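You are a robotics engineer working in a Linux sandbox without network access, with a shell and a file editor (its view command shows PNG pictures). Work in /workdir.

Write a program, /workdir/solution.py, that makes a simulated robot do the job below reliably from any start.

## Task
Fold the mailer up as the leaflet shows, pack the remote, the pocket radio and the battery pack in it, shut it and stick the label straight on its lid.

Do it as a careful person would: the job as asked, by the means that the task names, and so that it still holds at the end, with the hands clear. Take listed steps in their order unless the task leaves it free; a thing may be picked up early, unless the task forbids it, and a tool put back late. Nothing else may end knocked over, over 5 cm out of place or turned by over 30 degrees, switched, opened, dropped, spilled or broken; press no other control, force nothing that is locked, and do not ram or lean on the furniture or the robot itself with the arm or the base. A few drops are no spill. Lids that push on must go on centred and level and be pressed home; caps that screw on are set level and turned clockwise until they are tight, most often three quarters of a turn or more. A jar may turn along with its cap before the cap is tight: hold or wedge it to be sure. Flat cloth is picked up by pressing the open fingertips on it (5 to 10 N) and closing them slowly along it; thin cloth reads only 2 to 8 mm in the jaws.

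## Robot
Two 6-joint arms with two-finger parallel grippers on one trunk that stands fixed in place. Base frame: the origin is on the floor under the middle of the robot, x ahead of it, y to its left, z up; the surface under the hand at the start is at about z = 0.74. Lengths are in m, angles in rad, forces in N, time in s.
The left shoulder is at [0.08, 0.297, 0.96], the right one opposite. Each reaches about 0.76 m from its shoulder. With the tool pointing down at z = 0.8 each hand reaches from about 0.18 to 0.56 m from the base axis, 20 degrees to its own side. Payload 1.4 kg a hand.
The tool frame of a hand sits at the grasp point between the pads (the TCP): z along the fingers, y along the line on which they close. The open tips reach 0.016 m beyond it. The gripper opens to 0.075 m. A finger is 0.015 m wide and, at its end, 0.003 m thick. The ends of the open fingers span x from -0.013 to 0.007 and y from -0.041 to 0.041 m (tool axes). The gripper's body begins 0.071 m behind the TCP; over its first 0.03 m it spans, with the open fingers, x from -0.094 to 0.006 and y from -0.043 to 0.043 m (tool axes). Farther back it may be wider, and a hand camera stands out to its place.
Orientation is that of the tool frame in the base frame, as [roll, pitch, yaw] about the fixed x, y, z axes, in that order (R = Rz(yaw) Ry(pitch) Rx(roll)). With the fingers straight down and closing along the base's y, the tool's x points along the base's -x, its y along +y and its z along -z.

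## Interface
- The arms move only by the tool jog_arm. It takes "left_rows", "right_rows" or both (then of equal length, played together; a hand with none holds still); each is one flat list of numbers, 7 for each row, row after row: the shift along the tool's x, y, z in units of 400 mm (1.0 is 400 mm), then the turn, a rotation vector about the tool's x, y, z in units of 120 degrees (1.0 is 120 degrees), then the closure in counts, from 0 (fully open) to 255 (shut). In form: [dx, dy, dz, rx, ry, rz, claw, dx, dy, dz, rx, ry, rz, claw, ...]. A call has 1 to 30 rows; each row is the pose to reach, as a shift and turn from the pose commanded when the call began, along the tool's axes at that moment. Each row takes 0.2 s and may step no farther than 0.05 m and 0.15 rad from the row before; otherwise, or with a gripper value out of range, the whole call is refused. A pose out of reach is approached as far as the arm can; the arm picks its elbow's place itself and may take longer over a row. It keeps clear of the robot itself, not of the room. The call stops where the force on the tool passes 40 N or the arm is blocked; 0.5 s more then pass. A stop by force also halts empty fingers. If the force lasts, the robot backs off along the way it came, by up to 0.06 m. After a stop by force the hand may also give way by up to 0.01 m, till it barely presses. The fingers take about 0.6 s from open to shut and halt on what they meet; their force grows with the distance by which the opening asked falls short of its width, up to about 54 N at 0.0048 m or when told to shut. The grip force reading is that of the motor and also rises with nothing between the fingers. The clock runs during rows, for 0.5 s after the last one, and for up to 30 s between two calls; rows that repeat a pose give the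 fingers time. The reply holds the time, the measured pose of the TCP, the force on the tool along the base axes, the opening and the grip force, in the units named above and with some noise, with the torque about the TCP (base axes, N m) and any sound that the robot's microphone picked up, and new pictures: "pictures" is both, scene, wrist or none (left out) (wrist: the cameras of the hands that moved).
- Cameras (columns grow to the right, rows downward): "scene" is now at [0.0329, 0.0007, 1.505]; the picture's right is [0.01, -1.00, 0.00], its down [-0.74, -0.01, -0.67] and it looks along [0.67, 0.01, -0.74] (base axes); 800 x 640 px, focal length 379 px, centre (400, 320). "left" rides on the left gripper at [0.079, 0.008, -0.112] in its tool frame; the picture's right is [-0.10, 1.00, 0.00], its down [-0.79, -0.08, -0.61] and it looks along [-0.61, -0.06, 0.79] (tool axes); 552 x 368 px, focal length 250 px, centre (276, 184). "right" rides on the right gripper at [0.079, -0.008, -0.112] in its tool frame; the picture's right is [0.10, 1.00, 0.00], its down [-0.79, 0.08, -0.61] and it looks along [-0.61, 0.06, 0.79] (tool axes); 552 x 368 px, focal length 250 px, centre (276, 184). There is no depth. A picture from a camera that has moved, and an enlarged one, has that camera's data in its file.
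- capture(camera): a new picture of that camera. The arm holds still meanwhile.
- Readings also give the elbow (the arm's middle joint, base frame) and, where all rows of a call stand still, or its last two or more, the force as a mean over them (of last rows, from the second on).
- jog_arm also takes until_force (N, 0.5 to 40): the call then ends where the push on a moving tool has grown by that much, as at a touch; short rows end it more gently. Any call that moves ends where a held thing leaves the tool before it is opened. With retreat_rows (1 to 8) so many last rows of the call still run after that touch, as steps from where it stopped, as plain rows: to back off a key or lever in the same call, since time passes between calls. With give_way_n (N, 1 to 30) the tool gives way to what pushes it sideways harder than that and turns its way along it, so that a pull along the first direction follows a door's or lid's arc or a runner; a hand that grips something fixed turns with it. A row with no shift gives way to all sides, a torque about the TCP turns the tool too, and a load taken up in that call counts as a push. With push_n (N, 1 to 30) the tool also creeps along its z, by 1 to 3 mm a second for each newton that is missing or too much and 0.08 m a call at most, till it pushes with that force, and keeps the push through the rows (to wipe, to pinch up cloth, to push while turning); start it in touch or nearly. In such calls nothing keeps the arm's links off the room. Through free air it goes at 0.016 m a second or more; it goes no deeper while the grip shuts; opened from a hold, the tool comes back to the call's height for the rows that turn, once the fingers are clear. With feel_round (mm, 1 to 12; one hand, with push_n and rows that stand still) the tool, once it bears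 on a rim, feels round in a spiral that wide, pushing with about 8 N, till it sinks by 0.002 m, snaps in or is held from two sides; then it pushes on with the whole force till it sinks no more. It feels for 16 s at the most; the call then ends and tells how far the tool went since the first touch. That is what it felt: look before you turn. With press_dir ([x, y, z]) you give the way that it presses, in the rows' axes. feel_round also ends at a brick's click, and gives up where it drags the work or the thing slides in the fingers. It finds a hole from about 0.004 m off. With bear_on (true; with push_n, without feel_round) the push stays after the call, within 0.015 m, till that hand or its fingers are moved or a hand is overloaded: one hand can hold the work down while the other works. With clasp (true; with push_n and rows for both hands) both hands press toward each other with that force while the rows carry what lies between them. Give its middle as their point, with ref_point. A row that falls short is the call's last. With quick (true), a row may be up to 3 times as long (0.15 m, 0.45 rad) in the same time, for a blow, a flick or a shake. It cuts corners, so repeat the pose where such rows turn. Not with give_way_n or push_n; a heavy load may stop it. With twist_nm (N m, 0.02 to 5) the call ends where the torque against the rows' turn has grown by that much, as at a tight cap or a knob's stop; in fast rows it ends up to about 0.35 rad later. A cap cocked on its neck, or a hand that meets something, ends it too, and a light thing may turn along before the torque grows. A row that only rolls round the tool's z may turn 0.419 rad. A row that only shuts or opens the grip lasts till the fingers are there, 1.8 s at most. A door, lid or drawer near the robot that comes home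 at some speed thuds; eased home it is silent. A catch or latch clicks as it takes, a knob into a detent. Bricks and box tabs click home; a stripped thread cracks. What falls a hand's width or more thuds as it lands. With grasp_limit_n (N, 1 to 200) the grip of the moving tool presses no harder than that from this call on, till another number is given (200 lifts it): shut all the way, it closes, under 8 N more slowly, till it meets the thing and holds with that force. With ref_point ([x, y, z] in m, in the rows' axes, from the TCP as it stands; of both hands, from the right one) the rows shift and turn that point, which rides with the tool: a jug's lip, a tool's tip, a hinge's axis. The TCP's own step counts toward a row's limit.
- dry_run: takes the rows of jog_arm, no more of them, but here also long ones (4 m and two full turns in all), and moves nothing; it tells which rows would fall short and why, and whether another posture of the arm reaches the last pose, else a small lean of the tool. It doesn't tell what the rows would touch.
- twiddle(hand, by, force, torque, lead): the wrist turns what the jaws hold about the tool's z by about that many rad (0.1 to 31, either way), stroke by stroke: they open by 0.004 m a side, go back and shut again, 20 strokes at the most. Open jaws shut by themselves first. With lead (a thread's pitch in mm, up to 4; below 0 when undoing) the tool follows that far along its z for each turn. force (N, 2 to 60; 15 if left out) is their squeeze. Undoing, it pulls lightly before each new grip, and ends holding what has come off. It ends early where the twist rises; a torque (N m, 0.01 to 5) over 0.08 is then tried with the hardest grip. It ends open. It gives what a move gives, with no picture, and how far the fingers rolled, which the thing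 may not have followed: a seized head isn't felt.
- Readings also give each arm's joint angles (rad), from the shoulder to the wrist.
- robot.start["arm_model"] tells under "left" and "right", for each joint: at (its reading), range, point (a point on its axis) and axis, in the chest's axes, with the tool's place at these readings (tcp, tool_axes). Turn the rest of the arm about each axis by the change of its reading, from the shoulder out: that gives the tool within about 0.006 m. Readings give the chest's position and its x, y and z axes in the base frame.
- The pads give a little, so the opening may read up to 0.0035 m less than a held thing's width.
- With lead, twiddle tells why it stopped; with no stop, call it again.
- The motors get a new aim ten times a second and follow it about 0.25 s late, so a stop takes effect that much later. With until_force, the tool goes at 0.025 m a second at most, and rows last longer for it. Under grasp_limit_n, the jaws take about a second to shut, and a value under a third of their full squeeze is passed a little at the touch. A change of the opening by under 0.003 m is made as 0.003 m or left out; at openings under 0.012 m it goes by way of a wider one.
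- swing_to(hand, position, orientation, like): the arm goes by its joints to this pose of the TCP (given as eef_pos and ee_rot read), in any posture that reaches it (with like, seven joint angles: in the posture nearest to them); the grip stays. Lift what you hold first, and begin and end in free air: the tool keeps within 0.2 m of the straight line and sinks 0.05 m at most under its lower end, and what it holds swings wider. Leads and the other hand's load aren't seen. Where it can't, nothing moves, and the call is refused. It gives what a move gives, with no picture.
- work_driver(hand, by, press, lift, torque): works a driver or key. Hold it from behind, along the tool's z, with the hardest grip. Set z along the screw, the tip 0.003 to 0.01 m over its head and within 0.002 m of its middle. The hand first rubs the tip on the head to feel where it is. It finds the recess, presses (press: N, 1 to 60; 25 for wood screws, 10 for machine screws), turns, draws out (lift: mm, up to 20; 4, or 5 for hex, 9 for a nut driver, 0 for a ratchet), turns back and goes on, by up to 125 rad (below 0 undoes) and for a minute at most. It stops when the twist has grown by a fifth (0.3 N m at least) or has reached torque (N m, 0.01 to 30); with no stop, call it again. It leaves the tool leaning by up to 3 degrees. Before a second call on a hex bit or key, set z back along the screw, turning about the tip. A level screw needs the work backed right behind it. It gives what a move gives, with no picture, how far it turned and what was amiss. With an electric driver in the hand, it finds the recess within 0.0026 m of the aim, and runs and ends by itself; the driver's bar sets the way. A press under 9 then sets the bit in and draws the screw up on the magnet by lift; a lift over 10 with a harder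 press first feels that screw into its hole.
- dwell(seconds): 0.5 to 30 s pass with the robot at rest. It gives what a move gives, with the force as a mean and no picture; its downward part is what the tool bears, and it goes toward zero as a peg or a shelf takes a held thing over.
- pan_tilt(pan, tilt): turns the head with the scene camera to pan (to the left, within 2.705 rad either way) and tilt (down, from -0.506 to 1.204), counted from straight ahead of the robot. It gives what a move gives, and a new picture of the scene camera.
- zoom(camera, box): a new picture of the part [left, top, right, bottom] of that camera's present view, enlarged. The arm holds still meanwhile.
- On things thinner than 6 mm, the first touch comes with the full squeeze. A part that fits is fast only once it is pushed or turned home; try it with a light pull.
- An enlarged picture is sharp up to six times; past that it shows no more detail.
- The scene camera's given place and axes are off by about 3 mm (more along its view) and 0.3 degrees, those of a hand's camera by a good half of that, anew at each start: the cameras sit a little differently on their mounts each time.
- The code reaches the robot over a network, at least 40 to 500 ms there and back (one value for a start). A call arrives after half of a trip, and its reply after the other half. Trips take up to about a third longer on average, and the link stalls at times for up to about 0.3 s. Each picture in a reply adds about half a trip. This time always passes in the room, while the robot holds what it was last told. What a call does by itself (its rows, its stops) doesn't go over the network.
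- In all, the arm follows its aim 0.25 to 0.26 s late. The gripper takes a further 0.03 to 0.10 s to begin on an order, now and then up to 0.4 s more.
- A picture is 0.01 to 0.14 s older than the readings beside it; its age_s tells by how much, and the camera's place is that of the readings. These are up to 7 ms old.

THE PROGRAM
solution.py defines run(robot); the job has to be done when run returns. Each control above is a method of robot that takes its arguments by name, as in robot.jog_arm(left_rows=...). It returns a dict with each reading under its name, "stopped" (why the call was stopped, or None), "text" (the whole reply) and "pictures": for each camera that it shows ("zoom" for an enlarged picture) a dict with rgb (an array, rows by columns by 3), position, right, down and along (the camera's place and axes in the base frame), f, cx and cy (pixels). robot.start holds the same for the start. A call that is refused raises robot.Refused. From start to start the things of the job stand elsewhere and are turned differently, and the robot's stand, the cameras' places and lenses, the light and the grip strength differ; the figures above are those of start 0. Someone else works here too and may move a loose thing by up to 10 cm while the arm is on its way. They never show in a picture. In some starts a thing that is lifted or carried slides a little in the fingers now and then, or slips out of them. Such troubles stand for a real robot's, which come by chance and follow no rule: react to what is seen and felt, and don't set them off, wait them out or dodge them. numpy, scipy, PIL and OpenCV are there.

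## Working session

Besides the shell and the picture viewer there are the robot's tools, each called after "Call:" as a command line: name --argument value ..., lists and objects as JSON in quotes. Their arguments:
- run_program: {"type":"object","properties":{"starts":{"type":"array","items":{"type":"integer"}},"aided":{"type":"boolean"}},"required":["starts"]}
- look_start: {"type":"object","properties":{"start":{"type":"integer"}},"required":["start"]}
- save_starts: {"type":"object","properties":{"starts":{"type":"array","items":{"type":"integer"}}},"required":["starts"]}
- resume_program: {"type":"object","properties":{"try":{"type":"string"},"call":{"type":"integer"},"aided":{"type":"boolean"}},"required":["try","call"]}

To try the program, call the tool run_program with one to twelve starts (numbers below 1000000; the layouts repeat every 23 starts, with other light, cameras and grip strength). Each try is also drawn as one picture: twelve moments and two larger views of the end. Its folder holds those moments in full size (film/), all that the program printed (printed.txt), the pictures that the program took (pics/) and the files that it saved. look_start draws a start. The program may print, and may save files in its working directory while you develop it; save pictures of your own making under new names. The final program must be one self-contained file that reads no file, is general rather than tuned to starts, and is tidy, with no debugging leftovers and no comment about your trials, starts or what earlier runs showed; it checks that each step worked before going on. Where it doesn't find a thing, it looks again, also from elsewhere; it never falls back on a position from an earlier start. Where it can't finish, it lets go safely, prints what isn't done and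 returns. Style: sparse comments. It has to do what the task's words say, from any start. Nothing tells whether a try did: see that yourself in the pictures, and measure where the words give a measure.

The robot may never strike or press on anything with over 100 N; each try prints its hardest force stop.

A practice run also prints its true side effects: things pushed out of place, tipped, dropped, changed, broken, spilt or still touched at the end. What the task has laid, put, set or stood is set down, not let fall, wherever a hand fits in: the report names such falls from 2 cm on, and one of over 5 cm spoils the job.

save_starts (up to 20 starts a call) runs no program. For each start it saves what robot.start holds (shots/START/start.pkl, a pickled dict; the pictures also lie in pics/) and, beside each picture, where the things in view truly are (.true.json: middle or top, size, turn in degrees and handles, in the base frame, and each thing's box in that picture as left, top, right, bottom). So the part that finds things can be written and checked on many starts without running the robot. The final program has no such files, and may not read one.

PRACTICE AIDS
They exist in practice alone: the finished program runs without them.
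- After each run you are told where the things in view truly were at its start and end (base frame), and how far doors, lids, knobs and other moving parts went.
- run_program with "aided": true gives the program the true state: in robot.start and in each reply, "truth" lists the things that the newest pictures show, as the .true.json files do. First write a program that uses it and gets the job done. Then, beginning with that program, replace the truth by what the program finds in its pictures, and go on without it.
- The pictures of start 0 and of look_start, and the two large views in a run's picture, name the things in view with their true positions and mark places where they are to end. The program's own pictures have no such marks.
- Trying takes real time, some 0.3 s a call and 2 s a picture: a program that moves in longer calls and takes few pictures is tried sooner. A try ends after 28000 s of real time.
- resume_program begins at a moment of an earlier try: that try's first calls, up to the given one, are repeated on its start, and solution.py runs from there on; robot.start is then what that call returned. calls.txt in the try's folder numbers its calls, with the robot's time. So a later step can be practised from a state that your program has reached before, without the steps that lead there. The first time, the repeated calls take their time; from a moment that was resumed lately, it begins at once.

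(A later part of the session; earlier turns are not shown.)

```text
truly, at the start (base frame, m): mailer middle [0.365, -0.052, 0.741], turned -82.0 degrees; remote middle [0.586, 0.256, 0.748], turned 99.0 degrees; mailer inside top [0.369, -0.051, 0.743], turned -82.0 degrees; pocket radio middle [0.322, 0.414, 0.749], turned 83.0 degrees; battery pack middle [0.488, 0.218, 0.748], turned -44.0 degrees; label middle [0.594, -0.294, 0.815], turned -107.0 degrees; mailer front wall middle [0.27, -0.065, 0.741], turned to 0.0 degrees (shut 90.0, open 0.0); mailer right front ear middle [0.289, -0.192, 0.741], turned to -0.0 degrees (shut 90.0, open 0.0); mailer left front ear middle [0.253, 0.062, 0.741], turned to -0.0 degrees (shut 90.0, open 0.0); mailer right outer wall middle [0.384, -0.186, 0.741], turned to 0.0 degrees (shut 90.0, open 0.0); mailer right wall top middle [0.389, -0.222, 0.741], turned to 0.0 degrees (shut 90.0, open 0.0); mailer left outer wall middle [0.346, 0.083, 0.741], turned to 0.0 degrees (shut 90.0, open 0.0); mailer back wall middle [0.461, -0.038, 0.741], turned to -0.0 degrees (shut 90.0, open 0.0); mailer right inner wall middle [0.394, -0.257, 0.741], turned to 0.0 degrees (shut 90.0, open 0.0); mailer left wall top middle [0.341, 0.119, 0.741], turned to 0.0 degrees (shut 90.0, open 0.0); mailer right back ear middle [0.477, -0.166, 0.741], turned to 0.0 degrees (shut 90.0, open 0.0)
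truly, at the end (base frame, m): mailer middle [0.391, 0.056, 0.741], turned -89.0 degrees; remote middle [0.432, 0.056, 0.751], turned 91.0 degrees; mailer inside top [0.395, 0.056, 0.743], turned -89.0 degrees; pocket radio middle [0.374, 0.028, 0.752], turned -88.0 degrees; battery pack middle [0.371, 0.108, 0.751], turned -179.0 degrees; label middle [0.393, 0.03, 0.806], turned -88.0 degrees; mailer left wall top middle [0.389, 0.157, 0.807], turned to 84.4 degrees (shut 90.0, open 0.0); mailer left front ear middle [0.354, 0.156, 0.773], turned to 89.6 degrees (shut 90.0, open 0.0); mailer left outer wall middle [0.389, 0.16, 0.774], turned to 89.6 degrees (shut 90.0, open 0.0); mailer left inner wall middle [0.389, 0.153, 0.775], turned to 95.0 degrees (shut 90.0, open 0.0); mailer left lid wing middle [0.39, 0.148, 0.78], turned to 90.4 degrees (shut 90.0, open 0.0)
truly, parts that move: mailer front wall turns from 90 (shut) to 0 (open) degrees: 0 at the start, 0 to 136.9 on the way, 89.4 at the end; mailer right front ear turns from 90 (shut) to 0 (open) degrees: -0 at the start, -4.5 to 150.3 on the way, 89.6 at the end; mailer left front ear turns from 90 (shut) to 0 (open) degrees: -0 at the start, -4.5 to 151.2 on the way, 89.6 at the end; mailer right outer wall turns from 90 (shut) to 0 (open) degrees: 0 at the start, -0.6 to 90.5 on the way, 89.6 at the end; mailer right wall top turns from 90 (shut) to 0 (open) degrees: 0 at the start, -0.5 to 100.8 on the way, 83.7 at the end; mailer left outer wall turns from 90 (shut) to 0 (open) degrees: 0 at the start, 0 to 90.4 on the way, 89.6 at the end; mailer back wall turns from 90 (shut) to 0 (open) degrees: -0 at the start, -1.1 to 150.1 on the way, 90.9 at the end; mailer right inner wall turns from 90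 (shut) to 0 (open) degrees: 0 at the start, 0 to 109.7 on the way, 95.6 at the end
ALL DONE

start 30: the program ran to its end; ended at 1294 s after 556 calls; force stops 2, the hardest at 40 N; side effects: none; picture: runs/061_start30/film.png
truly, at the start (base frame, m): mailer middle [0.415, -0.078, 0.741], turned -86.0 degrees; remote middle [0.583, 0.295, 0.748], turned 92.0 degrees; mailer inside top [0.419, -0.078, 0.743], turned -86.0 degrees; pocket radio middle [0.312, 0.284, 0.749], turned 96.0 degrees; battery pack middle [0.566, 0.155, 0.748], turned -42.0 degrees; label middle [0.486, -0.407, 0.815], turned -80.0 degrees; mailer right front ear middle [0.329, -0.213, 0.741], turned to -0.0 degrees (shut 90.0, open 0.0); mailer right outer wall middle [0.425, -0.214, 0.741], turned to 0.0 degrees (shut 90.0, open 0.0); mailer front wall middle [0.319, -0.085, 0.741], turned to 0.0 degrees (shut 90.0, open 0.0); mailer right wall top middle [0.427, -0.25, 0.741], turned to 0.0 degrees (shut 90.0, open 0.0); mailer right inner wall middle [0.43, -0.285, 0.741], turned to 0.0 degrees (shut 90.0, open 0.0); mailer right back ear middle [0.519, -0.2, 0.741], turned to 0.0 degrees (shut 90.0, open 0.0); mailer back wall middle [0.511, -0.071, 0.741], turned to -0.0 degrees (shut 90.0, open 0.0); mailer left front ear middle [0.311, 0.043, 0.741], turned to -0.0 degrees (shut 90.0, open 0.0); mailer left outer wall middle [0.405, 0.057, 0.741], turned to 0.0 degrees (shut 90.0, open 0.0); label feeder middle [0.512, -0.402, 0.777], turned -80.0 degrees
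truly, at the end (base frame, m): mailer middle [0.395, 0.061, 0.741], turned -88.0 degrees; remote middle [0.435, 0.062, 0.751], turned -86.0 degrees; pocket radio middle [0.379, 0.03, 0.752], turned -88.0 degrees; battery pack middle [0.374, 0.113, 0.751], turned -88.0 degrees; label middle [0.397, 0.04, 0.806], turned -88.0 degrees; label feeder middle [0.512, -0.402, 0.777], turned -80.0 degrees; mailer left wall top middle [0.392, 0.161, 0.807], turned to 84.4 degrees (shut 90.0, open 0.0); mailer left front ear middle [0.357, 0.16, 0.773], turned to 89.6 degrees (shut 90.0, open 0.0); mailer left outer wall middle [0.392, 0.165, 0.774], turned to 89.6 degrees (shut 90.0, open 0.0); mailer left inner wall middle [0.392, 0.157, 0.775], turned to 94.9 degrees (shut 90.0, open 0.0); mailer left lid wing middle [0.393, 0.153, 0.78], turned to 90.2 degrees (shut 90.0, open 0.0)
truly, parts that move: mailer right front ear turns from 90 (shut) to 0 (open) degrees: -0 at the start, -5.2 to 153.5 on the way, 89.6 at the end; mailer right outer wall turns from 90 (shut) to 0 (open) degrees: 0 at the start, -0.6 to 90.4 on the way, 89.6 at the end; mailer front wall turns from 90 (shut) to 0 (open) degrees: 0 at the start, 0 to 137.4 on the way, 89.2 at the end; mailer right wall top turns from 90 (shut) to 0 (open) degrees: 0 at the start, -0.5 to 98.5 on the way, 81.8 at the end; mailer right inner wall turns from 90 (shut) to 0 (open) degrees: 0 at the start, -0.1 to 109.4 on the way, 97.5 at the end; mailer right back ear turns from 90 (shut) to 0 (open) degrees: 0 at the start, -34 to 152.5 on the way, 89.6 at the end; mailer back wall turns from 90 (shut) to 0 (open) degrees: -0 at the start, -0.8 to 150 on the way, 91.1 at the end; mailer left front ear turns from 90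 (shut) to 0 (open) degrees: -0 at the start, -5.2 to 150.6 on the way, 89.6 at the end
ALL DONE

start 32: the program ran to its end; ended at 1237 s after 583 calls; force stops 0; side effects: none; picture: runs/061_start32/film.png
truly, at the start (base frame, m): mailer middle [0.424, -0.166, 0.741], turned -118.0 degrees; remote middle [0.683, 0.225, 0.748], turned 171.0 degrees; mailer inside top [0.427, -0.168, 0.743], turned -118.0 degrees; pocket radio middle [0.689, 0.088, 0.749], turned -171.0 degrees; battery pack middle [0.455, 0.232, 0.748], turned -128.0 degrees; label middle [0.409, -0.461, 0.815], turned -107.0 degrees; mailer front wall middle [0.339, -0.121, 0.741], turned to 0.0 degrees (shut 90.0, open 0.0); mailer right front ear middle [0.279, -0.235, 0.741], turned to -0.0 degrees (shut 90.0, open 0.0); mailer right outer wall middle [0.36, -0.286, 0.741], turned to 0.0 degrees (shut 90.0, open 0.0); mailer right wall top middle [0.343, -0.318, 0.741], turned to 0.0 degrees (shut 90.0, open 0.0); mailer right inner wall middle [0.327, -0.349, 0.741], turned to 0.0 degrees (shut 90.0, open 0.0); mailer back wall middle [0.509, -0.211, 0.741], turned to -0.0 degrees (shut 90.0, open 0.0); mailer right back ear middle [0.448, -0.324, 0.741], turned to 0.0 degrees (shut 90.0, open 0.0); mailer left front ear middle [0.4, -0.008, 0.741], turned to -0.0 degrees (shut 90.0, open 0.0); mailer left outer wall middle [0.488, -0.046, 0.741], turned to 0.0 degrees (shut 90.0, open 0.0); mailer left wall top middle [0.504, -0.014, 0.741], turned to 0.0 degrees (shut 90.0, open 0.0)
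truly, at the end (base frame, m): mailer middle [0.387, 0.065, 0.741], turned -91.0 degrees; remote middle [0.427, 0.061, 0.751], turned 91.0 degrees; pocket radio middle [0.368, 0.037, 0.752], turned 90.0 degrees; battery pack middle [0.369, 0.116, 0.751], turned 179.0 degrees; label middle [0.395, 0.042, 0.806], turned -91.0 degrees; label feeder middle [0.434, -0.468, 0.777], turned -107.0 degrees; mailer left wall top middle [0.388, 0.165, 0.807], turned to 83.6 degrees (shut 90.0, open 0.0); mailer left front ear middle [0.353, 0.165, 0.773], turned to 89.6 degrees (shut 90.0, open 0.0); mailer left outer wall middle [0.388, 0.168, 0.774], turned to 89.6 degrees (shut 90.0, open 0.0); mailer left inner wall middle [0.388, 0.161, 0.775], turned to 95.7 degrees (shut 90.0, open 0.0); mailer left lid wing middle [0.388, 0.156, 0.78], turned to 91.1 degrees (shut 90.0, open 0.0)
truly, parts that move: mailer front wall turns from 90 (shut) to 0 (open) degrees: 0 at the start, 0 to 137.6 on the way, 89.3 at the end; mailer right front ear turns from 90 (shut) to 0 (open) degrees: -0 at the start, -5.7 to 150.6 on the way, 89.6 at the end; mailer right outer wall turns from 90 (shut) to 0 (open) degrees: 0 at the start, -0.6 to 90.5 on the way, 89.6 at the end; mailer right wall top turns from 90 (shut) to 0 (open) degrees: 0 at the start, -0.4 to 100.7 on the way, 81.3 at the end; mailer right inner wall turns from 90 (shut) to 0 (open) degrees: 0 at the start, 0 to 110.4 on the way, 98 at the end; mailer back wall turns from 90 (shut) to 0 (open) degrees: -0 at the start, -0.8 to 150.8 on the way, 91.1 at the end; mailer right back ear turns from 90 (shut) to 0 (open) degrees: 0 at the start, -36.7 to 151.9 on the way, 89.6 at the end; mailer left front ear turns from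 90 (shut) to 0 (open) degrees: -0 at the start, -5.7 to 150.6 on the way, 89.6 at the end
ALL DONE

start 34: the program ran to its end; ended at 270 s after 154 calls; force stops 1, the hardest at 40 N; side effects: none; picture: runs/061_start34/film.png
truly, at the start (base frame, m): mailer middle [0.421, 0.061, 0.741], turned -60.0 degrees; remote middle [0.629, 0.506, 0.748], turned -86.0 degrees; mailer inside top [0.424, 0.063, 0.743], turned -60.0 degrees; pocket radio middle [0.362, 0.342, 0.749], turned 143.0 degrees; battery pack middle [0.486, 0.521, 0.748], turned 176.0 degrees; label middle [0.539, -0.327, 0.815], turned -72.0 degrees; label feeder middle [0.564, -0.319, 0.777], turned -72.0 degrees; mailer right front ear middle [0.403, -0.098, 0.741], turned to -0.0 degrees (shut 90.0, open 0.0); mailer left inner wall middle [0.317, 0.24, 0.741], turned to 0.0 degrees (shut 90.0, open 0.0); mailer right inner wall middle [0.524, -0.119, 0.741], turned to 0.0 degrees (shut 90.0, open 0.0); mailer left wall top middle [0.335, 0.21, 0.741], turned to 0.0 degrees (shut 90.0, open 0.0); mailer right wall top middle [0.507, -0.088, 0.741], turned to 0.0 degrees (shut 90.0, open 0.0); mailer right outer wall middle [0.489, -0.057, 0.741], turned to 0.0 degrees (shut 90.0, open 0.0)
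truly, at the end (base frame, m): mailer middle [0.466, -0.003, 0.742], turned -83.0 degrees; remote middle [0.629, 0.506, 0.748], turned -86.0 degrees; mailer inside top [0.47, -0.002, 0.743], turned -83.0 degrees; pocket radio middle [0.359, 0.374, 0.749], turned -180.0 degrees; battery pack middle [0.486, 0.521, 0.748], turned 176.0 degrees; mailer front wall middle [0.37, -0.014, 0.742], turned to 0.1 degrees (shut 90.0, open 0.0); mailer right front ear middle [0.386, -0.141, 0.742], turned to 0.4 degrees (shut 90.0, open 0.0); mailer right outer wall middle [0.481, -0.138, 0.742], turned to 0.2 degrees (shut 90.0, open 0.0); mailer left front ear middle [0.357, 0.114, 0.742], turned to 0.2 degrees (shut 90.0, open 0.0); mailer right wall top middle [0.485, -0.173, 0.742], turned to -0.2 degrees (shut 90.0, open 0.0); mailer right inner wall middle [0.489, -0.208, 0.742], turned to 0.1 degrees (shut 90.0, open 0.0); mailer left outer wall middle [0.45, 0.133, 0.742], turned to 0.1 degrees (shut 90.0, open 0.0); mailer back wall middle [0.562, 0.009, 0.742], turned to -0.1 degrees (shut 90.0, open 0.0); mailer right back ear middle [0.575, -0.119, 0.742], turned to 0.1 degrees (shut 90.0, open 0.0); mailer left wall top middle [0.446, 0.168, 0.742], turned to 0.3 degrees (shut 90.0, open 0.0); mailer left back ear middle [0.546, 0.136, 0.742], turned to 0.2 degrees (shut 90.0, open 0.0)
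truly, parts that move: mailer right front ear turns from 90 (shut) to 0 (open) degrees: -0 at the start, -0 to 0.4 on the way, 0.4 at the end; mailer left inner wall turns from 90 (shut) to 0 (open) degrees: 0 at the start, 0 to 0 on the way, -0 at the end; mailer right inner wall turns from 90 (shut) to 0 (open) degrees: 0 at the start, 0 to 0.3 on the way, 0.1 at the end; mailer left wall top turns from 90 (shut) to 0 (open) degrees: 0 at the start, 0 to 0.3 on the way, 0.3 at the end; mailer right wall top turns from 90 (shut) to 0 (open) degrees: 0 at the start, -0.3 to 0 on the way, -0.2 at the end; mailer right outer wall turns from 90 (shut) to 0 (open) degrees: 0 at the start, 0 to 0.4 on the way, 0.2 at the end; mailer left outer wall turns from 90 (shut) to 0 (open) degrees: 0 at the start, 0 to 0.2 on the way, 0.1 at the end; mailer left back ear turns from 90 (shut) to 0 (open) degrees: 0 at the start, 0 to 0.2 on the way, 0.2 at the end
GAVE UP crease the front wall ['insist:2477']

start 35: the program ran to its end; ended at 1449 s after 647 calls; force stops 1, the hardest at 40 N; side effects: none; picture: runs/061_start35/film.png
truly, at the start (base frame, m): mailer middle [0.449, 0.077, 0.741], turned -110.0 degrees; remote middle [0.414, 0.432, 0.748], turned 77.0 degrees; mailer inside top [0.452, 0.076, 0.743], turned -110.0 degrees; pocket radio middle [0.545, 0.374, 0.749], turned -29.0 degrees; battery pack middle [0.657, 0.39, 0.748], turned 9.0 degrees; label middle [0.668, -0.373, 0.815], turned -53.0 degrees; mailer right front ear middle [0.316, -0.012, 0.741], turned to -0.0 degrees (shut 90.0, open 0.0); mailer right outer wall middle [0.403, -0.051, 0.741], turned to 0.0 degrees (shut 90.0, open 0.0); mailer right wall top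 middle [0.391, -0.085, 0.741], turned to 0.0 degrees (shut 90.0, open 0.0); mailer right inner wall middle [0.379, -0.118, 0.741], turned to 0.0 degrees (shut 90.0, open 0.0); mailer front wall middle [0.358, 0.109, 0.741], turned to 0.0 degrees (shut 90.0, open 0.0); mailer right back ear middle [0.495, -0.076, 0.741], turned to 0.0 degrees (shut 90.0, open 0.0); mailer back wall middle [0.54, 0.045, 0.741], turned to -0.0 degrees (shut 90.0, open 0.0); mailer left front ear middle [0.402, 0.23, 0.741], turned to -0.0 degrees (shut 90.0, open 0.0); mailer left outer wall middle [0.494, 0.205, 0.741], turned to 0.0 degrees (shut 90.0, open 0.0); mailer right lid wing middle [0.591, -0.097, 0.741], turned to 0.0 degrees (shut 90.0, open 0.0)
truly, at the end (base frame, m): mailer middle [0.425, 0.055, 0.741], turned -87.0 degrees; remote middle [0.467, 0.057, 0.751], turned -87.0 degrees; mailer inside top [0.429, 0.055, 0.743], turned -87.0 degrees; pocket radio middle [0.421, 0.028, 0.752], turned -87.0 degrees; battery pack middle [0.414, 0.111, 0.751], turned -87.0 degrees; label middle [0.433, 0.027, 0.806], turned -87.0 degrees; mailer left wall top middle [0.42, 0.155, 0.807], turned to 83.3 degrees (shut 90.0, open 0.0); mailer left front ear middle [0.384, 0.153, 0.773], turned to 89.6 degrees (shut 90.0, open 0.0); mailer left outer wall middle [0.42, 0.158, 0.774], turned to 89.6 degrees (shut 90.0, open 0.0); mailer left inner wall middle [0.42, 0.151, 0.775], turned to 96.1 degrees (shut 90.0, open 0.0); mailer left lid wing middle [0.421, 0.147, 0.78], turned to 89.5 degrees (shut 90.0, open 0.0)
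truly, parts that move: mailer right front ear turns from 90 (shut) to 0 (open) degrees: -0 at the start, -3.8 to 151.7 on the way, 89.6 at the end; mailer right outer wall turns from 90 (shut) to 0 (open) degrees: 0 at the start, -0.5 to 90.4 on the way, 89.6 at the end; mailer right wall top turns from 90 (shut) to 0 (open) degrees: 0 at the start, -0.4 to 98.4 on the way, 83.5 at the end; mailer right inner wall turns from 90 (shut) to 0 (open) degrees: 0 at the start, 0 to 106.8 on the way, 95.8 at the end; mailer front wall turns from 90 (shut) to 0 (open) degrees: 0 at the start, -0.1 to 136.5 on the way, 89.2 at the end; mailer right back ear turns from 90 (shut) to 0 (open) degrees: 0 at the start, -27.8 to 153 on the way, 89.6 at the end; mailer back wall turns from 90 (shut) to 0 (open) degrees: -0 at the start, -0.8 to 147.9 on the way, 91.2 at the end; mailer left front ear turns from 90 (shut) to 0 (open) degrees: -0 at the start, -3.8 to 148.5 on the way, 89.6 at the end
ALL DONE

start 37: the program ran to its end; ended at 370 s after 205 calls; force stops 2, the hardest at 40 N; side effects: none; picture: runs/061_start37/film.png
truly, at the start (base frame, m): mailer middle [0.423, -0.101, 0.741], turned -118.0 degrees; remote middle [0.63, 0.218, 0.748], turned 175.0 degrees; mailer inside top [0.427, -0.103, 0.743], turned -118.0 degrees; pocket radio middle [0.491, 0.216, 0.749], turned 69.0 degrees; battery pack middle [0.648, -0.001, 0.748], turned -24.0 degrees; label middle [0.567, -0.483, 0.815], turned -50.0 degrees; mailer right outer wall middle [0.36, -0.222, 0.741], turned to 0.0 degrees (shut 90.0, open 0.0); mailer right front ear middle [0.279, -0.171, 0.741], turned to -0.0 degrees (shut 90.0, open 0.0); mailer right wall top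 middle [0.343, -0.253, 0.741], turned to 0.0 degrees (shut 90.0, open 0.0); mailer right inner wall middle [0.327, -0.285, 0.741], turned to 0.0 degrees (shut 90.0, open 0.0); mailer front wall middle [0.338, -0.056, 0.741], turned to 0.0 degrees (shut 90.0, open 0.0); mailer right back ear middle [0.448, -0.259, 0.741], turned to 0.0 degrees (shut 90.0, open 0.0); mailer back wall middle [0.509, -0.146, 0.741], turned to -0.0 degrees (shut 90.0, open 0.0); mailer right lid wing middle [0.539, -0.294, 0.741], turned to 0.0 degrees (shut 90.0, open 0.0); mailer left outer wall middle [0.487, 0.019, 0.741], turned to 0.0 degrees (shut 90.0, open 0.0); mailer left front ear middle [0.399, 0.057, 0.741], turned to -0.0 degrees (shut 90.0, open 0.0)
truly, at the end (base frame, m): mailer middle [0.467, 0.001, 0.742], turned -83.0 degrees; remote middle [0.458, 0.362, 0.748], turned 180.0 degrees; mailer inside top [0.471, 0.002, 0.743], turned -83.0 degrees; pocket radio middle [0.444, 0.441, 0.749], turned 0.0 degrees; battery pack middle [0.522, 0.282, 0.748], turned 0.0 degrees; mailer front wall middle [0.372, -0.01, 0.743], turned to 2.1 degrees (shut 90.0, open 0.0); mailer right front ear middle [0.388, -0.138, 0.743], turned to 0.6 degrees (shut 90.0, open 0.0); mailer right outer wall middle [0.483, -0.134, 0.742], turned to 0.5 degrees (shut 90.0, open 0.0); mailer left front ear middle [0.358, 0.118, 0.743], turned to 0.1 degrees (shut 90.0, open 0.0); mailer right wall top middle [0.488, -0.17, 0.742], turned to -0.1 degrees (shut 90.0, open 0.0); mailer left outer wall middle [0.452, 0.136, 0.742], turned to 0.1 degrees (shut 90.0, open 0.0); mailer right inner wall middle [0.492, -0.205, 0.742], turned to 0.1 degrees (shut 90.0, open 0.0); mailer back wall middle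 [0.563, 0.012, 0.742], turned to -0.1 degrees (shut 90.0, open 0.0); mailer left wall top middle [0.447, 0.172, 0.742], turned to -0.0 degrees (shut 90.0, open 0.0); mailer left inner wall middle [0.443, 0.207, 0.742], turned to -0.0 degrees (shut 90.0, open 0.0); mailer left back ear middle [0.547, 0.14, 0.742], turned to 0.3 degrees (shut 90.0, open 0.0)
truly, parts that move: mailer right outer wall turns from 90 (shut) to 0 (open) degrees: 0 at the start, -0.1 to 0.6 on the way, 0.5 at the end; mailer right front ear turns from 90 (shut) to 0 (open) degrees: -0 at the start, -0 to 0.6 on the way, 0.6 at the end; mailer right wall top turns from 90 (shut) to 0 (open) degrees: 0 at the start, -0.2 to 0.4 on the way, -0.1 at the end; mailer right inner wall turns from 90 (shut) to 0 (open) degrees: 0 at the start, 0 to 0.2 on the way, 0.1 at the end; mailer front wall turns from 90 (shut) to 0 (open) degrees: 0 at the start, -0.1 to 17.6 on the way, 2.1 at the end; mailer right back ear turns from 90 (shut) to 0 (open) degrees: 0 at the start, 0 to 0.1 on the way, 0.1 at the end; mailer back wall turns from 90 (shut) to 0 (open) degrees: -0 at the start, -0.2 to -0 on the way, -0.1 at the end; mailer right lid wing turns from 90 (shut) to 0 (open) degrees: 0 at the start, 0 to 0.1 on the way, 0.1 at the end
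GAVE UP crease the front wall ['insist:2477']

start 38: the program ran to its end; ended at 1356 s after 576 calls; force stops 1, the hardest at 40 N; side effects: none; picture: runs/061_start38/film.png
truly, at the start (base frame, m): mailer middle [0.49, 0.039, 0.741], turned 37.0 degrees; remote middle [0.481, 0.398, 0.748], turned -100.0 degrees; mailer inside top [0.488, 0.042, 0.743], turned 37.0 degrees; pocket radio middle [0.605, 0.378, 0.749], turned -82.0 degrees; battery pack middle [0.603, 0.478, 0.748], turned 123.0 degrees; label middle [0.436, -0.329, 0.815], turned -82.0 degrees; mailer left inner wall middle [0.325, -0.086, 0.741], turned to 0.0 degrees (shut 90.0, open 0.0); mailer left wall top middle [0.353, -0.065, 0.741], turned to 0.0 degrees (shut 90.0, open 0.0); mailer left back ear middle [0.33, 0.037, 0.741], turned to 0.0 degrees (shut 90.0, open 0.0); mailer left outer wall middle [0.382, -0.043, 0.741], turned to -0.0 degrees (shut 90.0, open 0.0); mailer left lid wing middle [0.282, 0.122, 0.741], turned to 0.0 degrees (shut 90.0, open 0.0); mailer left front ear middle [0.445, -0.115, 0.741], turned to -0.0 degrees (shut 90.0, open 0.0); mailer back wall middle [0.432, 0.116, 0.741], turned to -0.0 degrees (shut 90.0, open 0.0); mailer lid middle [0.375, 0.191, 0.741], turned to -0.0 degrees (shut 90.0, open 0.0); mailer front wall middle [0.549, -0.038, 0.741], turned to 0.0 degrees (shut 90.0, open 0.0); mailer tuck flap middle [0.32, 0.264, 0.741], turned to -0.0 degrees (shut 90.0, open 0.0)
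truly, at the end (base frame, m): mailer middle [0.442, 0.062, 0.741], turned -87.0 degrees; remote middle [0.484, 0.055, 0.751], turned 93.0 degrees; mailer inside top [0.446, 0.062, 0.743], turned -87.0 degrees; pocket radio middle [0.427, 0.03, 0.752], turned 93.0 degrees; battery pack middle [0.418, 0.112, 0.751], turned 3.0 degrees; label middle [0.447, 0.041, 0.806], turned -87.0 degrees; label feeder middle [0.461, -0.325, 0.777], turned -81.0 degrees; mailer left front ear middle [0.402, 0.16, 0.773], turned to 89.6 degrees (shut 90.0, open 0.0); mailer left wall top middle [0.437, 0.162, 0.807], turned to 84.7 degrees (shut 90.0, open 0.0); mailer left outer wall middle [0.437, 0.165, 0.774], turned to 89.6 degrees (shut 90.0, open 0.0); mailer left inner wall middle [0.437, 0.158, 0.775], turned to 94.6 degrees (shut 90.0, open 0.0); mailer left lid wing middle [0.438, 0.153, 0.78], turned to 90.5 degrees (shut 90.0, open 0.0)
truly, parts that move: mailer left inner wall turns from 90 (shut) to 0 (open) degrees: 0 at the start, 0 to 109.6 on the way, 94.6 at the end; mailer left wall top turns from 90 (shut) to 0 (open) degrees: 0 at the start, -0.1 to 99.2 on the way, 84.7 at the end; mailer left back ear turns from 90 (shut) to 0 (open) degrees: 0 at the start, -29.4 to 149.1 on the way, 89.6 at the end; mailer left outer wall turns from 90 (shut) to 0 (open) degrees: -0 at the start, -0.1 to 90.4 on the way, 89.6 at the end; mailer left lid wing turns from 90 (shut) to 0 (open) degrees: 0 at the start, -2.4 to 154.5 on the way, 90.5 at the end; mailer left front ear turns from 90 (shut) to 0 (open) degrees: -0 at the start, -4.1 to 150.7 on the way, 89.6 at the end; mailer back wall turns from 90 (shut) to 0 (open) degrees: -0 at the start, -0.8 to 149 on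 the way, 90.9 at the end; mailer lid turns from 90 (shut) to 0 (open) degrees: -0 at the start, -42.7 to 91.5 on the way, 91.2 at the end
ALL DONE

start 39: the program ran to its end; ended at 535 s after 273 calls; force stops 0; side effects: none; picture: runs/061_start39/film.png
truly, at the start (base frame, m): mailer middle [0.389, 0.08, 0.741], turned -97.0 degrees; remote middle [0.581, 0.38, 0.748], turned 16.0 degrees; mailer inside top [0.393, 0.079, 0.743], turned -97.0 degrees; pocket radio middle [0.405, 0.415, 0.749], turned 90.0 degrees; battery pack middle [0.562, 0.246, 0.748], turned 178.0 degrees; label middle [0.484, -0.211, 0.815], turned -111.0 degrees; mailer left front ear middle [0.311, 0.219, 0.741], turned to -0.0 degrees (shut 90.0, open 0.0); mailer left inner wall middle [0.416, 0.285, 0.741], turned to 0.0 degrees (shut 90.0, open 0.0); mailer left wall top middle [0.411, 0.25, 0.741], turned to 0.0 degrees (shut 90.0, open 0.0); mailer left outer wall middle [0.407, 0.215, 0.741], turned to 0.0 degrees (shut 90.0, open 0.0); label feeder middle [0.509, -0.22, 0.777], turned -111.0 degrees; mailer right inner wall middle [0.363, -0.126, 0.741], turned to 0.0 degrees (shut 90.0, open 0.0); mailer front wall middle [0.294, 0.092, 0.741], turned to 0.0 degrees (shut 90.0, open 0.0); mailer left back ear middle [0.5, 0.195, 0.741], turned to 0.0 degrees (shut 90.0, open 0.0); mailer right wall top middle [0.368, -0.091, 0.741], turned to 0.0 degrees (shut 90.0, open 0.0); mailer right outer wall middle [0.372, -0.055, 0.741], turned to 0.0 degrees (shut 90.0, open 0.0)
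truly, at the end (base frame, m): mailer middle [0.392, 0.112, 0.742], turned -93.0 degrees; remote middle [0.409, 0.513, 0.748], turned 0.0 degrees; mailer inside top [0.396, 0.112, 0.743], turned -93.0 degrees; pocket radio middle [0.433, 0.413, 0.749], turned 90.0 degrees; battery pack middle [0.295, 0.395, 0.748], turned 90.0 degrees; label middle [0.484, -0.211, 0.815], turned -111.0 degrees; mailer right inner wall middle [0.381, -0.095, 0.742], turned to 0.4 degrees (shut 90.0, open 0.0); mailer right wall top middle [0.383, -0.06, 0.742], turned to -0.4 degrees (shut 90.0, open 0.0); mailer right outer wall middle [0.385, -0.024, 0.742], turned to 0.0 degrees (shut 90.0, open 0.0); mailer right back ear middle [0.473, -0.021, 0.761], turned to -0.8 degrees (shut 90.0, open 0.0); mailer right front ear middle [0.314, -0.013, 0.772], turned to -0.8 degrees (shut 90.0, open 0.0); mailer left lid wing middle [0.55, 0.215, 0.835], turned to 36.1 degrees (shut 90.0, open 0.0); mailer lid middle [0.553, 0.103, 0.824], turned to -0.1 degrees (shut 90.0, open 0.0); label feeder middle [0.509, -0.22, 0.777], turned -111.0 degrees; mailer tuck flap middle [0.623, 0.1, 0.882], turned to -0.0 degrees (shut 90.0, open 0.0); mailer right lid wing middle [0.549, -0.013, 0.823], turned to -4.1 degrees (shut 90.0, open 0.0)
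truly, parts that move: mailer left front ear turns from 90 (shut) to 0 (open) degrees: -0 at the start, -5.7 to 0.4 on the way, -0.8 at the end; mailer left inner wall turns from 90 (shut) to 0 (open) degrees: 0 at the start, -0.5 to 0 on the way, -0.5 at the end; mailer left wall top turns from 90 (shut) to 0 (open) degrees: 0 at the start, -0.4 to 0.3 on the way, 0.1 at the end; mailer left outer wall turns from 90 (shut) to 0 (open) degrees: 0 at the start, 0 to 0.6 on the way, -0 at the end; mailer right inner wall turns from 90 (shut) to 0 (open) degrees: 0 at the start, 0 to 0.4 on the way, 0.4 at the end; mailer front wall turns from 90 (shut) to 0 (open) degrees: 0 at the start, 0 to 137.6 on the way, 78.1 at the end; mailer left back ear turns from 90 (shut) to 0 (open) degrees: 0 at the start, -0.5 to 0 on the way, -0.5 at the end; mailer right wall top turns from 90 (shut) to 0 (open) degrees: 0 at the start, -0.4 to 0 on the way, -0.4 at the end
GAVE UP raise the back wall ['insist:2477']

start 42: the program ran to its end; ended at 982 s after 506 calls; force stops 4, the hardest at 42 N; side effects: none; picture: runs/061_start42/film.png
truly, at the start (base frame, m): mailer middle [0.4, -0.008, 0.741], turned -72.0 degrees; remote middle [0.437, 0.304, 0.748], turned 79.0 degrees; mailer inside top [0.403, -0.007, 0.743], turned -72.0 degrees; pocket radio middle [0.678, 0.426, 0.749], turned -9.0 degrees; battery pack middle [0.539, 0.316, 0.748], turned -7.0 degrees; label middle [0.5, -0.38, 0.815], turned -53.0 degrees; mailer front wall middle [0.308, -0.039, 0.741], turned to 0.0 degrees (shut 90.0, open 0.0); mailer right front ear middle [0.35, -0.16, 0.741], turned to -0.0 degrees (shut 90.0, open 0.0); mailer right outer wall middle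 [0.442, -0.137, 0.741], turned to 0.0 degrees (shut 90.0, open 0.0); mailer right wall top middle [0.454, -0.171, 0.741], turned to 0.0 degrees (shut 90.0, open 0.0); mailer left front ear middle [0.268, 0.084, 0.741], turned to -0.0 degrees (shut 90.0, open 0.0); mailer right inner wall middle [0.465, -0.205, 0.741], turned to 0.0 degrees (shut 90.0, open 0.0); mailer back wall middle [0.491, 0.022, 0.741], turned to -0.0 degrees (shut 90.0, open 0.0); mailer left outer wall middle [0.357, 0.121, 0.741], turned to 0.0 degrees (shut 90.0, open 0.0); mailer right back ear middle [0.531, -0.1, 0.741], turned to 0.0 degrees (shut 90.0, open 0.0); mailer left wall top middle [0.345, 0.155, 0.741], turned to 0.0 degrees (shut 90.0, open 0.0)
truly, at the end (base frame, m): mailer middle [0.391, 0.056, 0.741], turned -90.0 degrees; remote middle [0.425, 0.053, 0.751], turned -91.0 degrees; mailer inside top [0.395, 0.056, 0.743], turned -90.0 degrees; pocket radio middle [0.678, 0.426, 0.749], turned -9.0 degrees; battery pack middle [0.539, 0.316, 0.748], turned -7.0 degrees; label middle [0.5, -0.38, 0.815], turned -53.0 degrees; mailer left lid wing middle [0.478, 0.172, 0.866], turned to 7.0 degrees (shut 90.0, open 0.0); mailer left wall top middle [0.391, 0.156, 0.807], turned to 80.2 degrees (shut 90.0, open 0.0); mailer left outer wall middle [0.391, 0.159, 0.774], turned to 89.6 degrees (shut 90.0, open 0.0); label feeder middle [0.521, -0.364, 0.777], turned -53.0 degrees; mailer leaflet middle [0.884, 0.082, 0.873], turned -80.0 degrees; mailer left inner wall middle [0.391, 0.152, 0.776], turned to 99.0 degrees (shut 90.0, open 0.0); mailer tuck flap middle [0.515, 0.055, 0.948], turned to -0.0 degrees (shut 90.0, open 0.0); mailer lid middle [0.48, 0.056, 0.864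], turned to -21.9 degrees (shut 90.0, open 0.0); mailer back wall middle [0.455, 0.056, 0.774], turned to 89.1 degrees (shut 90.0, open 0.0)
truly, parts that move: mailer front wall turns from 90 (shut) to 0 (open) degrees: 0 at the start, 0 to 137.6 on the way, 89.9 at the end; mailer right front ear turns from 90 (shut) to 0 (open) degrees: -0 at the start, -5.6 to 151.5 on the way, 89.6 at the end; mailer right outer wall turns from 90 (shut) to 0 (open) degrees: 0 at the start, -0.5 to 90.4 on the way, 89.6 at the end; mailer right wall top turns from 90 (shut) to 0 (open) degrees: 0 at the start, -0.4 to 98.2 on the way, 80.8 at the end; mailer left front ear turns from 90 (shut) to 0 (open) degrees: -0 at the start, -5.6 to 148.2 on the way, 89.6 at the end; mailer right inner wall turns from 90 (shut) to 0 (open) degrees: 0 at the start, 0 to 109.4 on the way, 98.5 at the end; mailer back wall turns from 90 (shut) to 0 (open) degrees: -0 at the start, -0.7 to 148.8 on the way, 89.1 at the end; mailer left outer wall turns from 90 (shut) to 0 (open) degrees: 0 at the start, 0 to 90.9 on the way, 89.6 at the end
GAVE UP pack the radio ['insist:2477']
```

```bash
cd /workdir; for s in 24 25 27 28 30 32 34 35 37 38 39 42; do echo "### $s"; grep -E "^(GAVE|ALL DONE|CRASH|FORCED)|^[a-z][a-z ]+: " runs/061_start$s/log.txt | cut -c1-120; done; cat tmp/st.sh; cat tmp/c1.py
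```

```text
### 24
crease the front wall: 14 degrees short
crease the front wall: 12 degrees short
raise the back wall: 53 degrees short
raise the back wall: 54 degrees short
raise the back wall: 51 degrees short
raise the back wall: 51 degrees short
raise the back wall: 51 degrees short
raise the back wall: a hand met something
GAVE UP raise the back wall ['insist:2477']
### 25
crease the front wall: 15 degrees short
crease the front wall: 12 degrees short
crease the back wall: a hand met something
fold a right ear in: 57 degrees short
ALL DONE
### 27
lay the mailer straight: a hand met something
crease the front wall: 14 degrees short
crease the front wall: 12 degrees short
crease the front wall: a hand met something
crease the front wall: 12 degrees short
crease the front wall: 12 degrees short
crease the front wall: 11 degrees short
GAVE UP crease the front wall ['insist:2477']
### 28
crease the front wall: 14 degrees short
crease the front wall: 14 degrees short
raise the back wall: 4 degrees short
raise the back wall: 2 degrees short
fold a left ear in: 38 degrees short
fold a right ear in: 19 degrees short
FORCED RETRY
lock the right side: 34 degrees short
stand the lid up: 9 degrees short
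ALL DONE
### 30
lay the mailer straight: a hand met something
lay the mailer straight: a hand met something
crease the front wall: 14 degrees short
crease the front wall: 14 degrees short
crease the front wall: 14 degrees short
crease the front wall: 14 degrees short
raise the left side: 2 degrees short
ALL DONE
### 32
crease the front wall: 14 degrees short
crease the front wall: 13 degrees short
crease the front wall: 2 degrees short
fold a left ear in: 37 degrees short
FORCED RETRY
lock the right side: 36 degrees short
ALL DONE
### 34
crease the front wall: 14 degrees short
crease the front wall: 14 degrees short
crease the front wall: a hand met something
crease the front wall: 14 degrees short
crease the front wall: 14 degrees short
crease the front wall: 14 degrees short
GAVE UP crease the front wall ['insist:2477']
### 35
crease the front wall: 13 degrees short
crease the front wall: 3 degrees short
raise the back wall: 0 degrees short
fold a left ear in: 36 degrees short
stand the lid up: 9 degrees short
shut the lid: the left hand did not arrive
shut the lid: a hand met something
stick the label on: a hand met something
stick the label on: the label was not found
stick the label on: the label was not found
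stick the label on: the label was not found
ALL DONE
### 37
lay the mailer straight: a pose is out of the left arm's reach
lay the mailer straight: a hand met something
crease the front wall: 13 degrees short
crease the front wall: 13 degrees short
crease the front wall: a hand met something
crease the front wall: 13 degrees short
crease the front wall: 13 degrees short
crease the front wall: 13 degrees short
GAVE UP crease the front wall ['insist:2477']
### 38
crease the front wall: 13 degrees short
crease the front wall: 5 degrees short
fold a left ear in: 38 degrees short
stand the lid up: 10 degrees short
stick the label on: a hand met something
ALL DONE
### 39
crease the front wall: 12 degrees short
raise the back wall: 47 degrees short
raise the back wall: 46 degrees short
raise the back wall: 42 degrees short
raise the back wall: 41 degrees short
raise the back wall: 41 degrees short
raise the back wall: 41 degrees short
GAVE UP raise the back wall ['insist:2477']
### 42
crease the front wall: 14 degrees short
crease the front wall: 14 degrees short
crease the front wall: 4 degrees short
raise the front wall: 6 degrees short
fold a left ear in: 30 degrees short
raise the right side: 12 degrees short
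lock the left side: a hand met something
lock the left side: a hand met something
lock the left side: a hand met something
pack the radio: a hand met something
pack the radio: the left hand did not arrive
pack the radio: the left hand did not arrive
pack the radio: the left hand did not arrive
pack the radio: the left hand did not arrive
pack the radio: the left hand did not arrive
GAVE UP pack the radio ['insist:2477']
#!/bin/bash
# st.sh run first [last]
f=/workdir/runs/$1/log.txt; [ -f $f ] || f=/workdir/runs/$1/printed.txt
awk -v a=$2 -v b=${3:-$2} '/^== STEP/{p=($3>=a && $3<=b)} p' $f | grep -v CHECKPOINT | sed -E -e 's/([0-9]\.[0-9]{3})[0-9]+/\1/g' -e 's/  +/ /g' -e 's/ try 0//' -e 's/(the readings are.*|the commanded pose is now.*)//' | cut -c1-${W:-160}
import re,sys,glob
for run in sys.argv[1:]:
    L=open(f'runs/{run}/log.txt').read().split('== STEP 2')[1].split('== STEP 3')[0].split('\n')
    out=''
    for l in L:
        m=re.match(r'\d+ (down|touch|pressed|squeezed|lifted|held|rise\w*)( [\d.]+)?( [\d.]+)? \[(.*?)\] r \[(.*?)\].*?F \[(.*?)\] \((\d+).*?\)(.*)',l)
        if m:
            p=[float(x) for x in m[4].split()]; f=re.search(r'front=(\d+)',m[8])
            if m[1]=='down': out=f'{run[4:]:8s}z0 {p[2]:4.1f}|'; z0=p[2]
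            elif m[1]=='touch': pass
            elif m[1]=='pressed': out+=f'p {p[1]:.0f} {p[2]-z0:4.1f}|'
            else: out+=f'{m[1][0]} {float(m[2])*1e3:.0f} {float(m[3] or -1):2.0f}N '+(f'{p[1]:.0f} {p[2]-z0:4.1f}' if m[1][0]=='s' else '')+(f' F{f[1]}' if f else '')+'|'
        m=re.search(r'LOOK.*front:(\d+)/(\d+)',l)
        if m and out: print(out,'=>',m[2]); out=''
```

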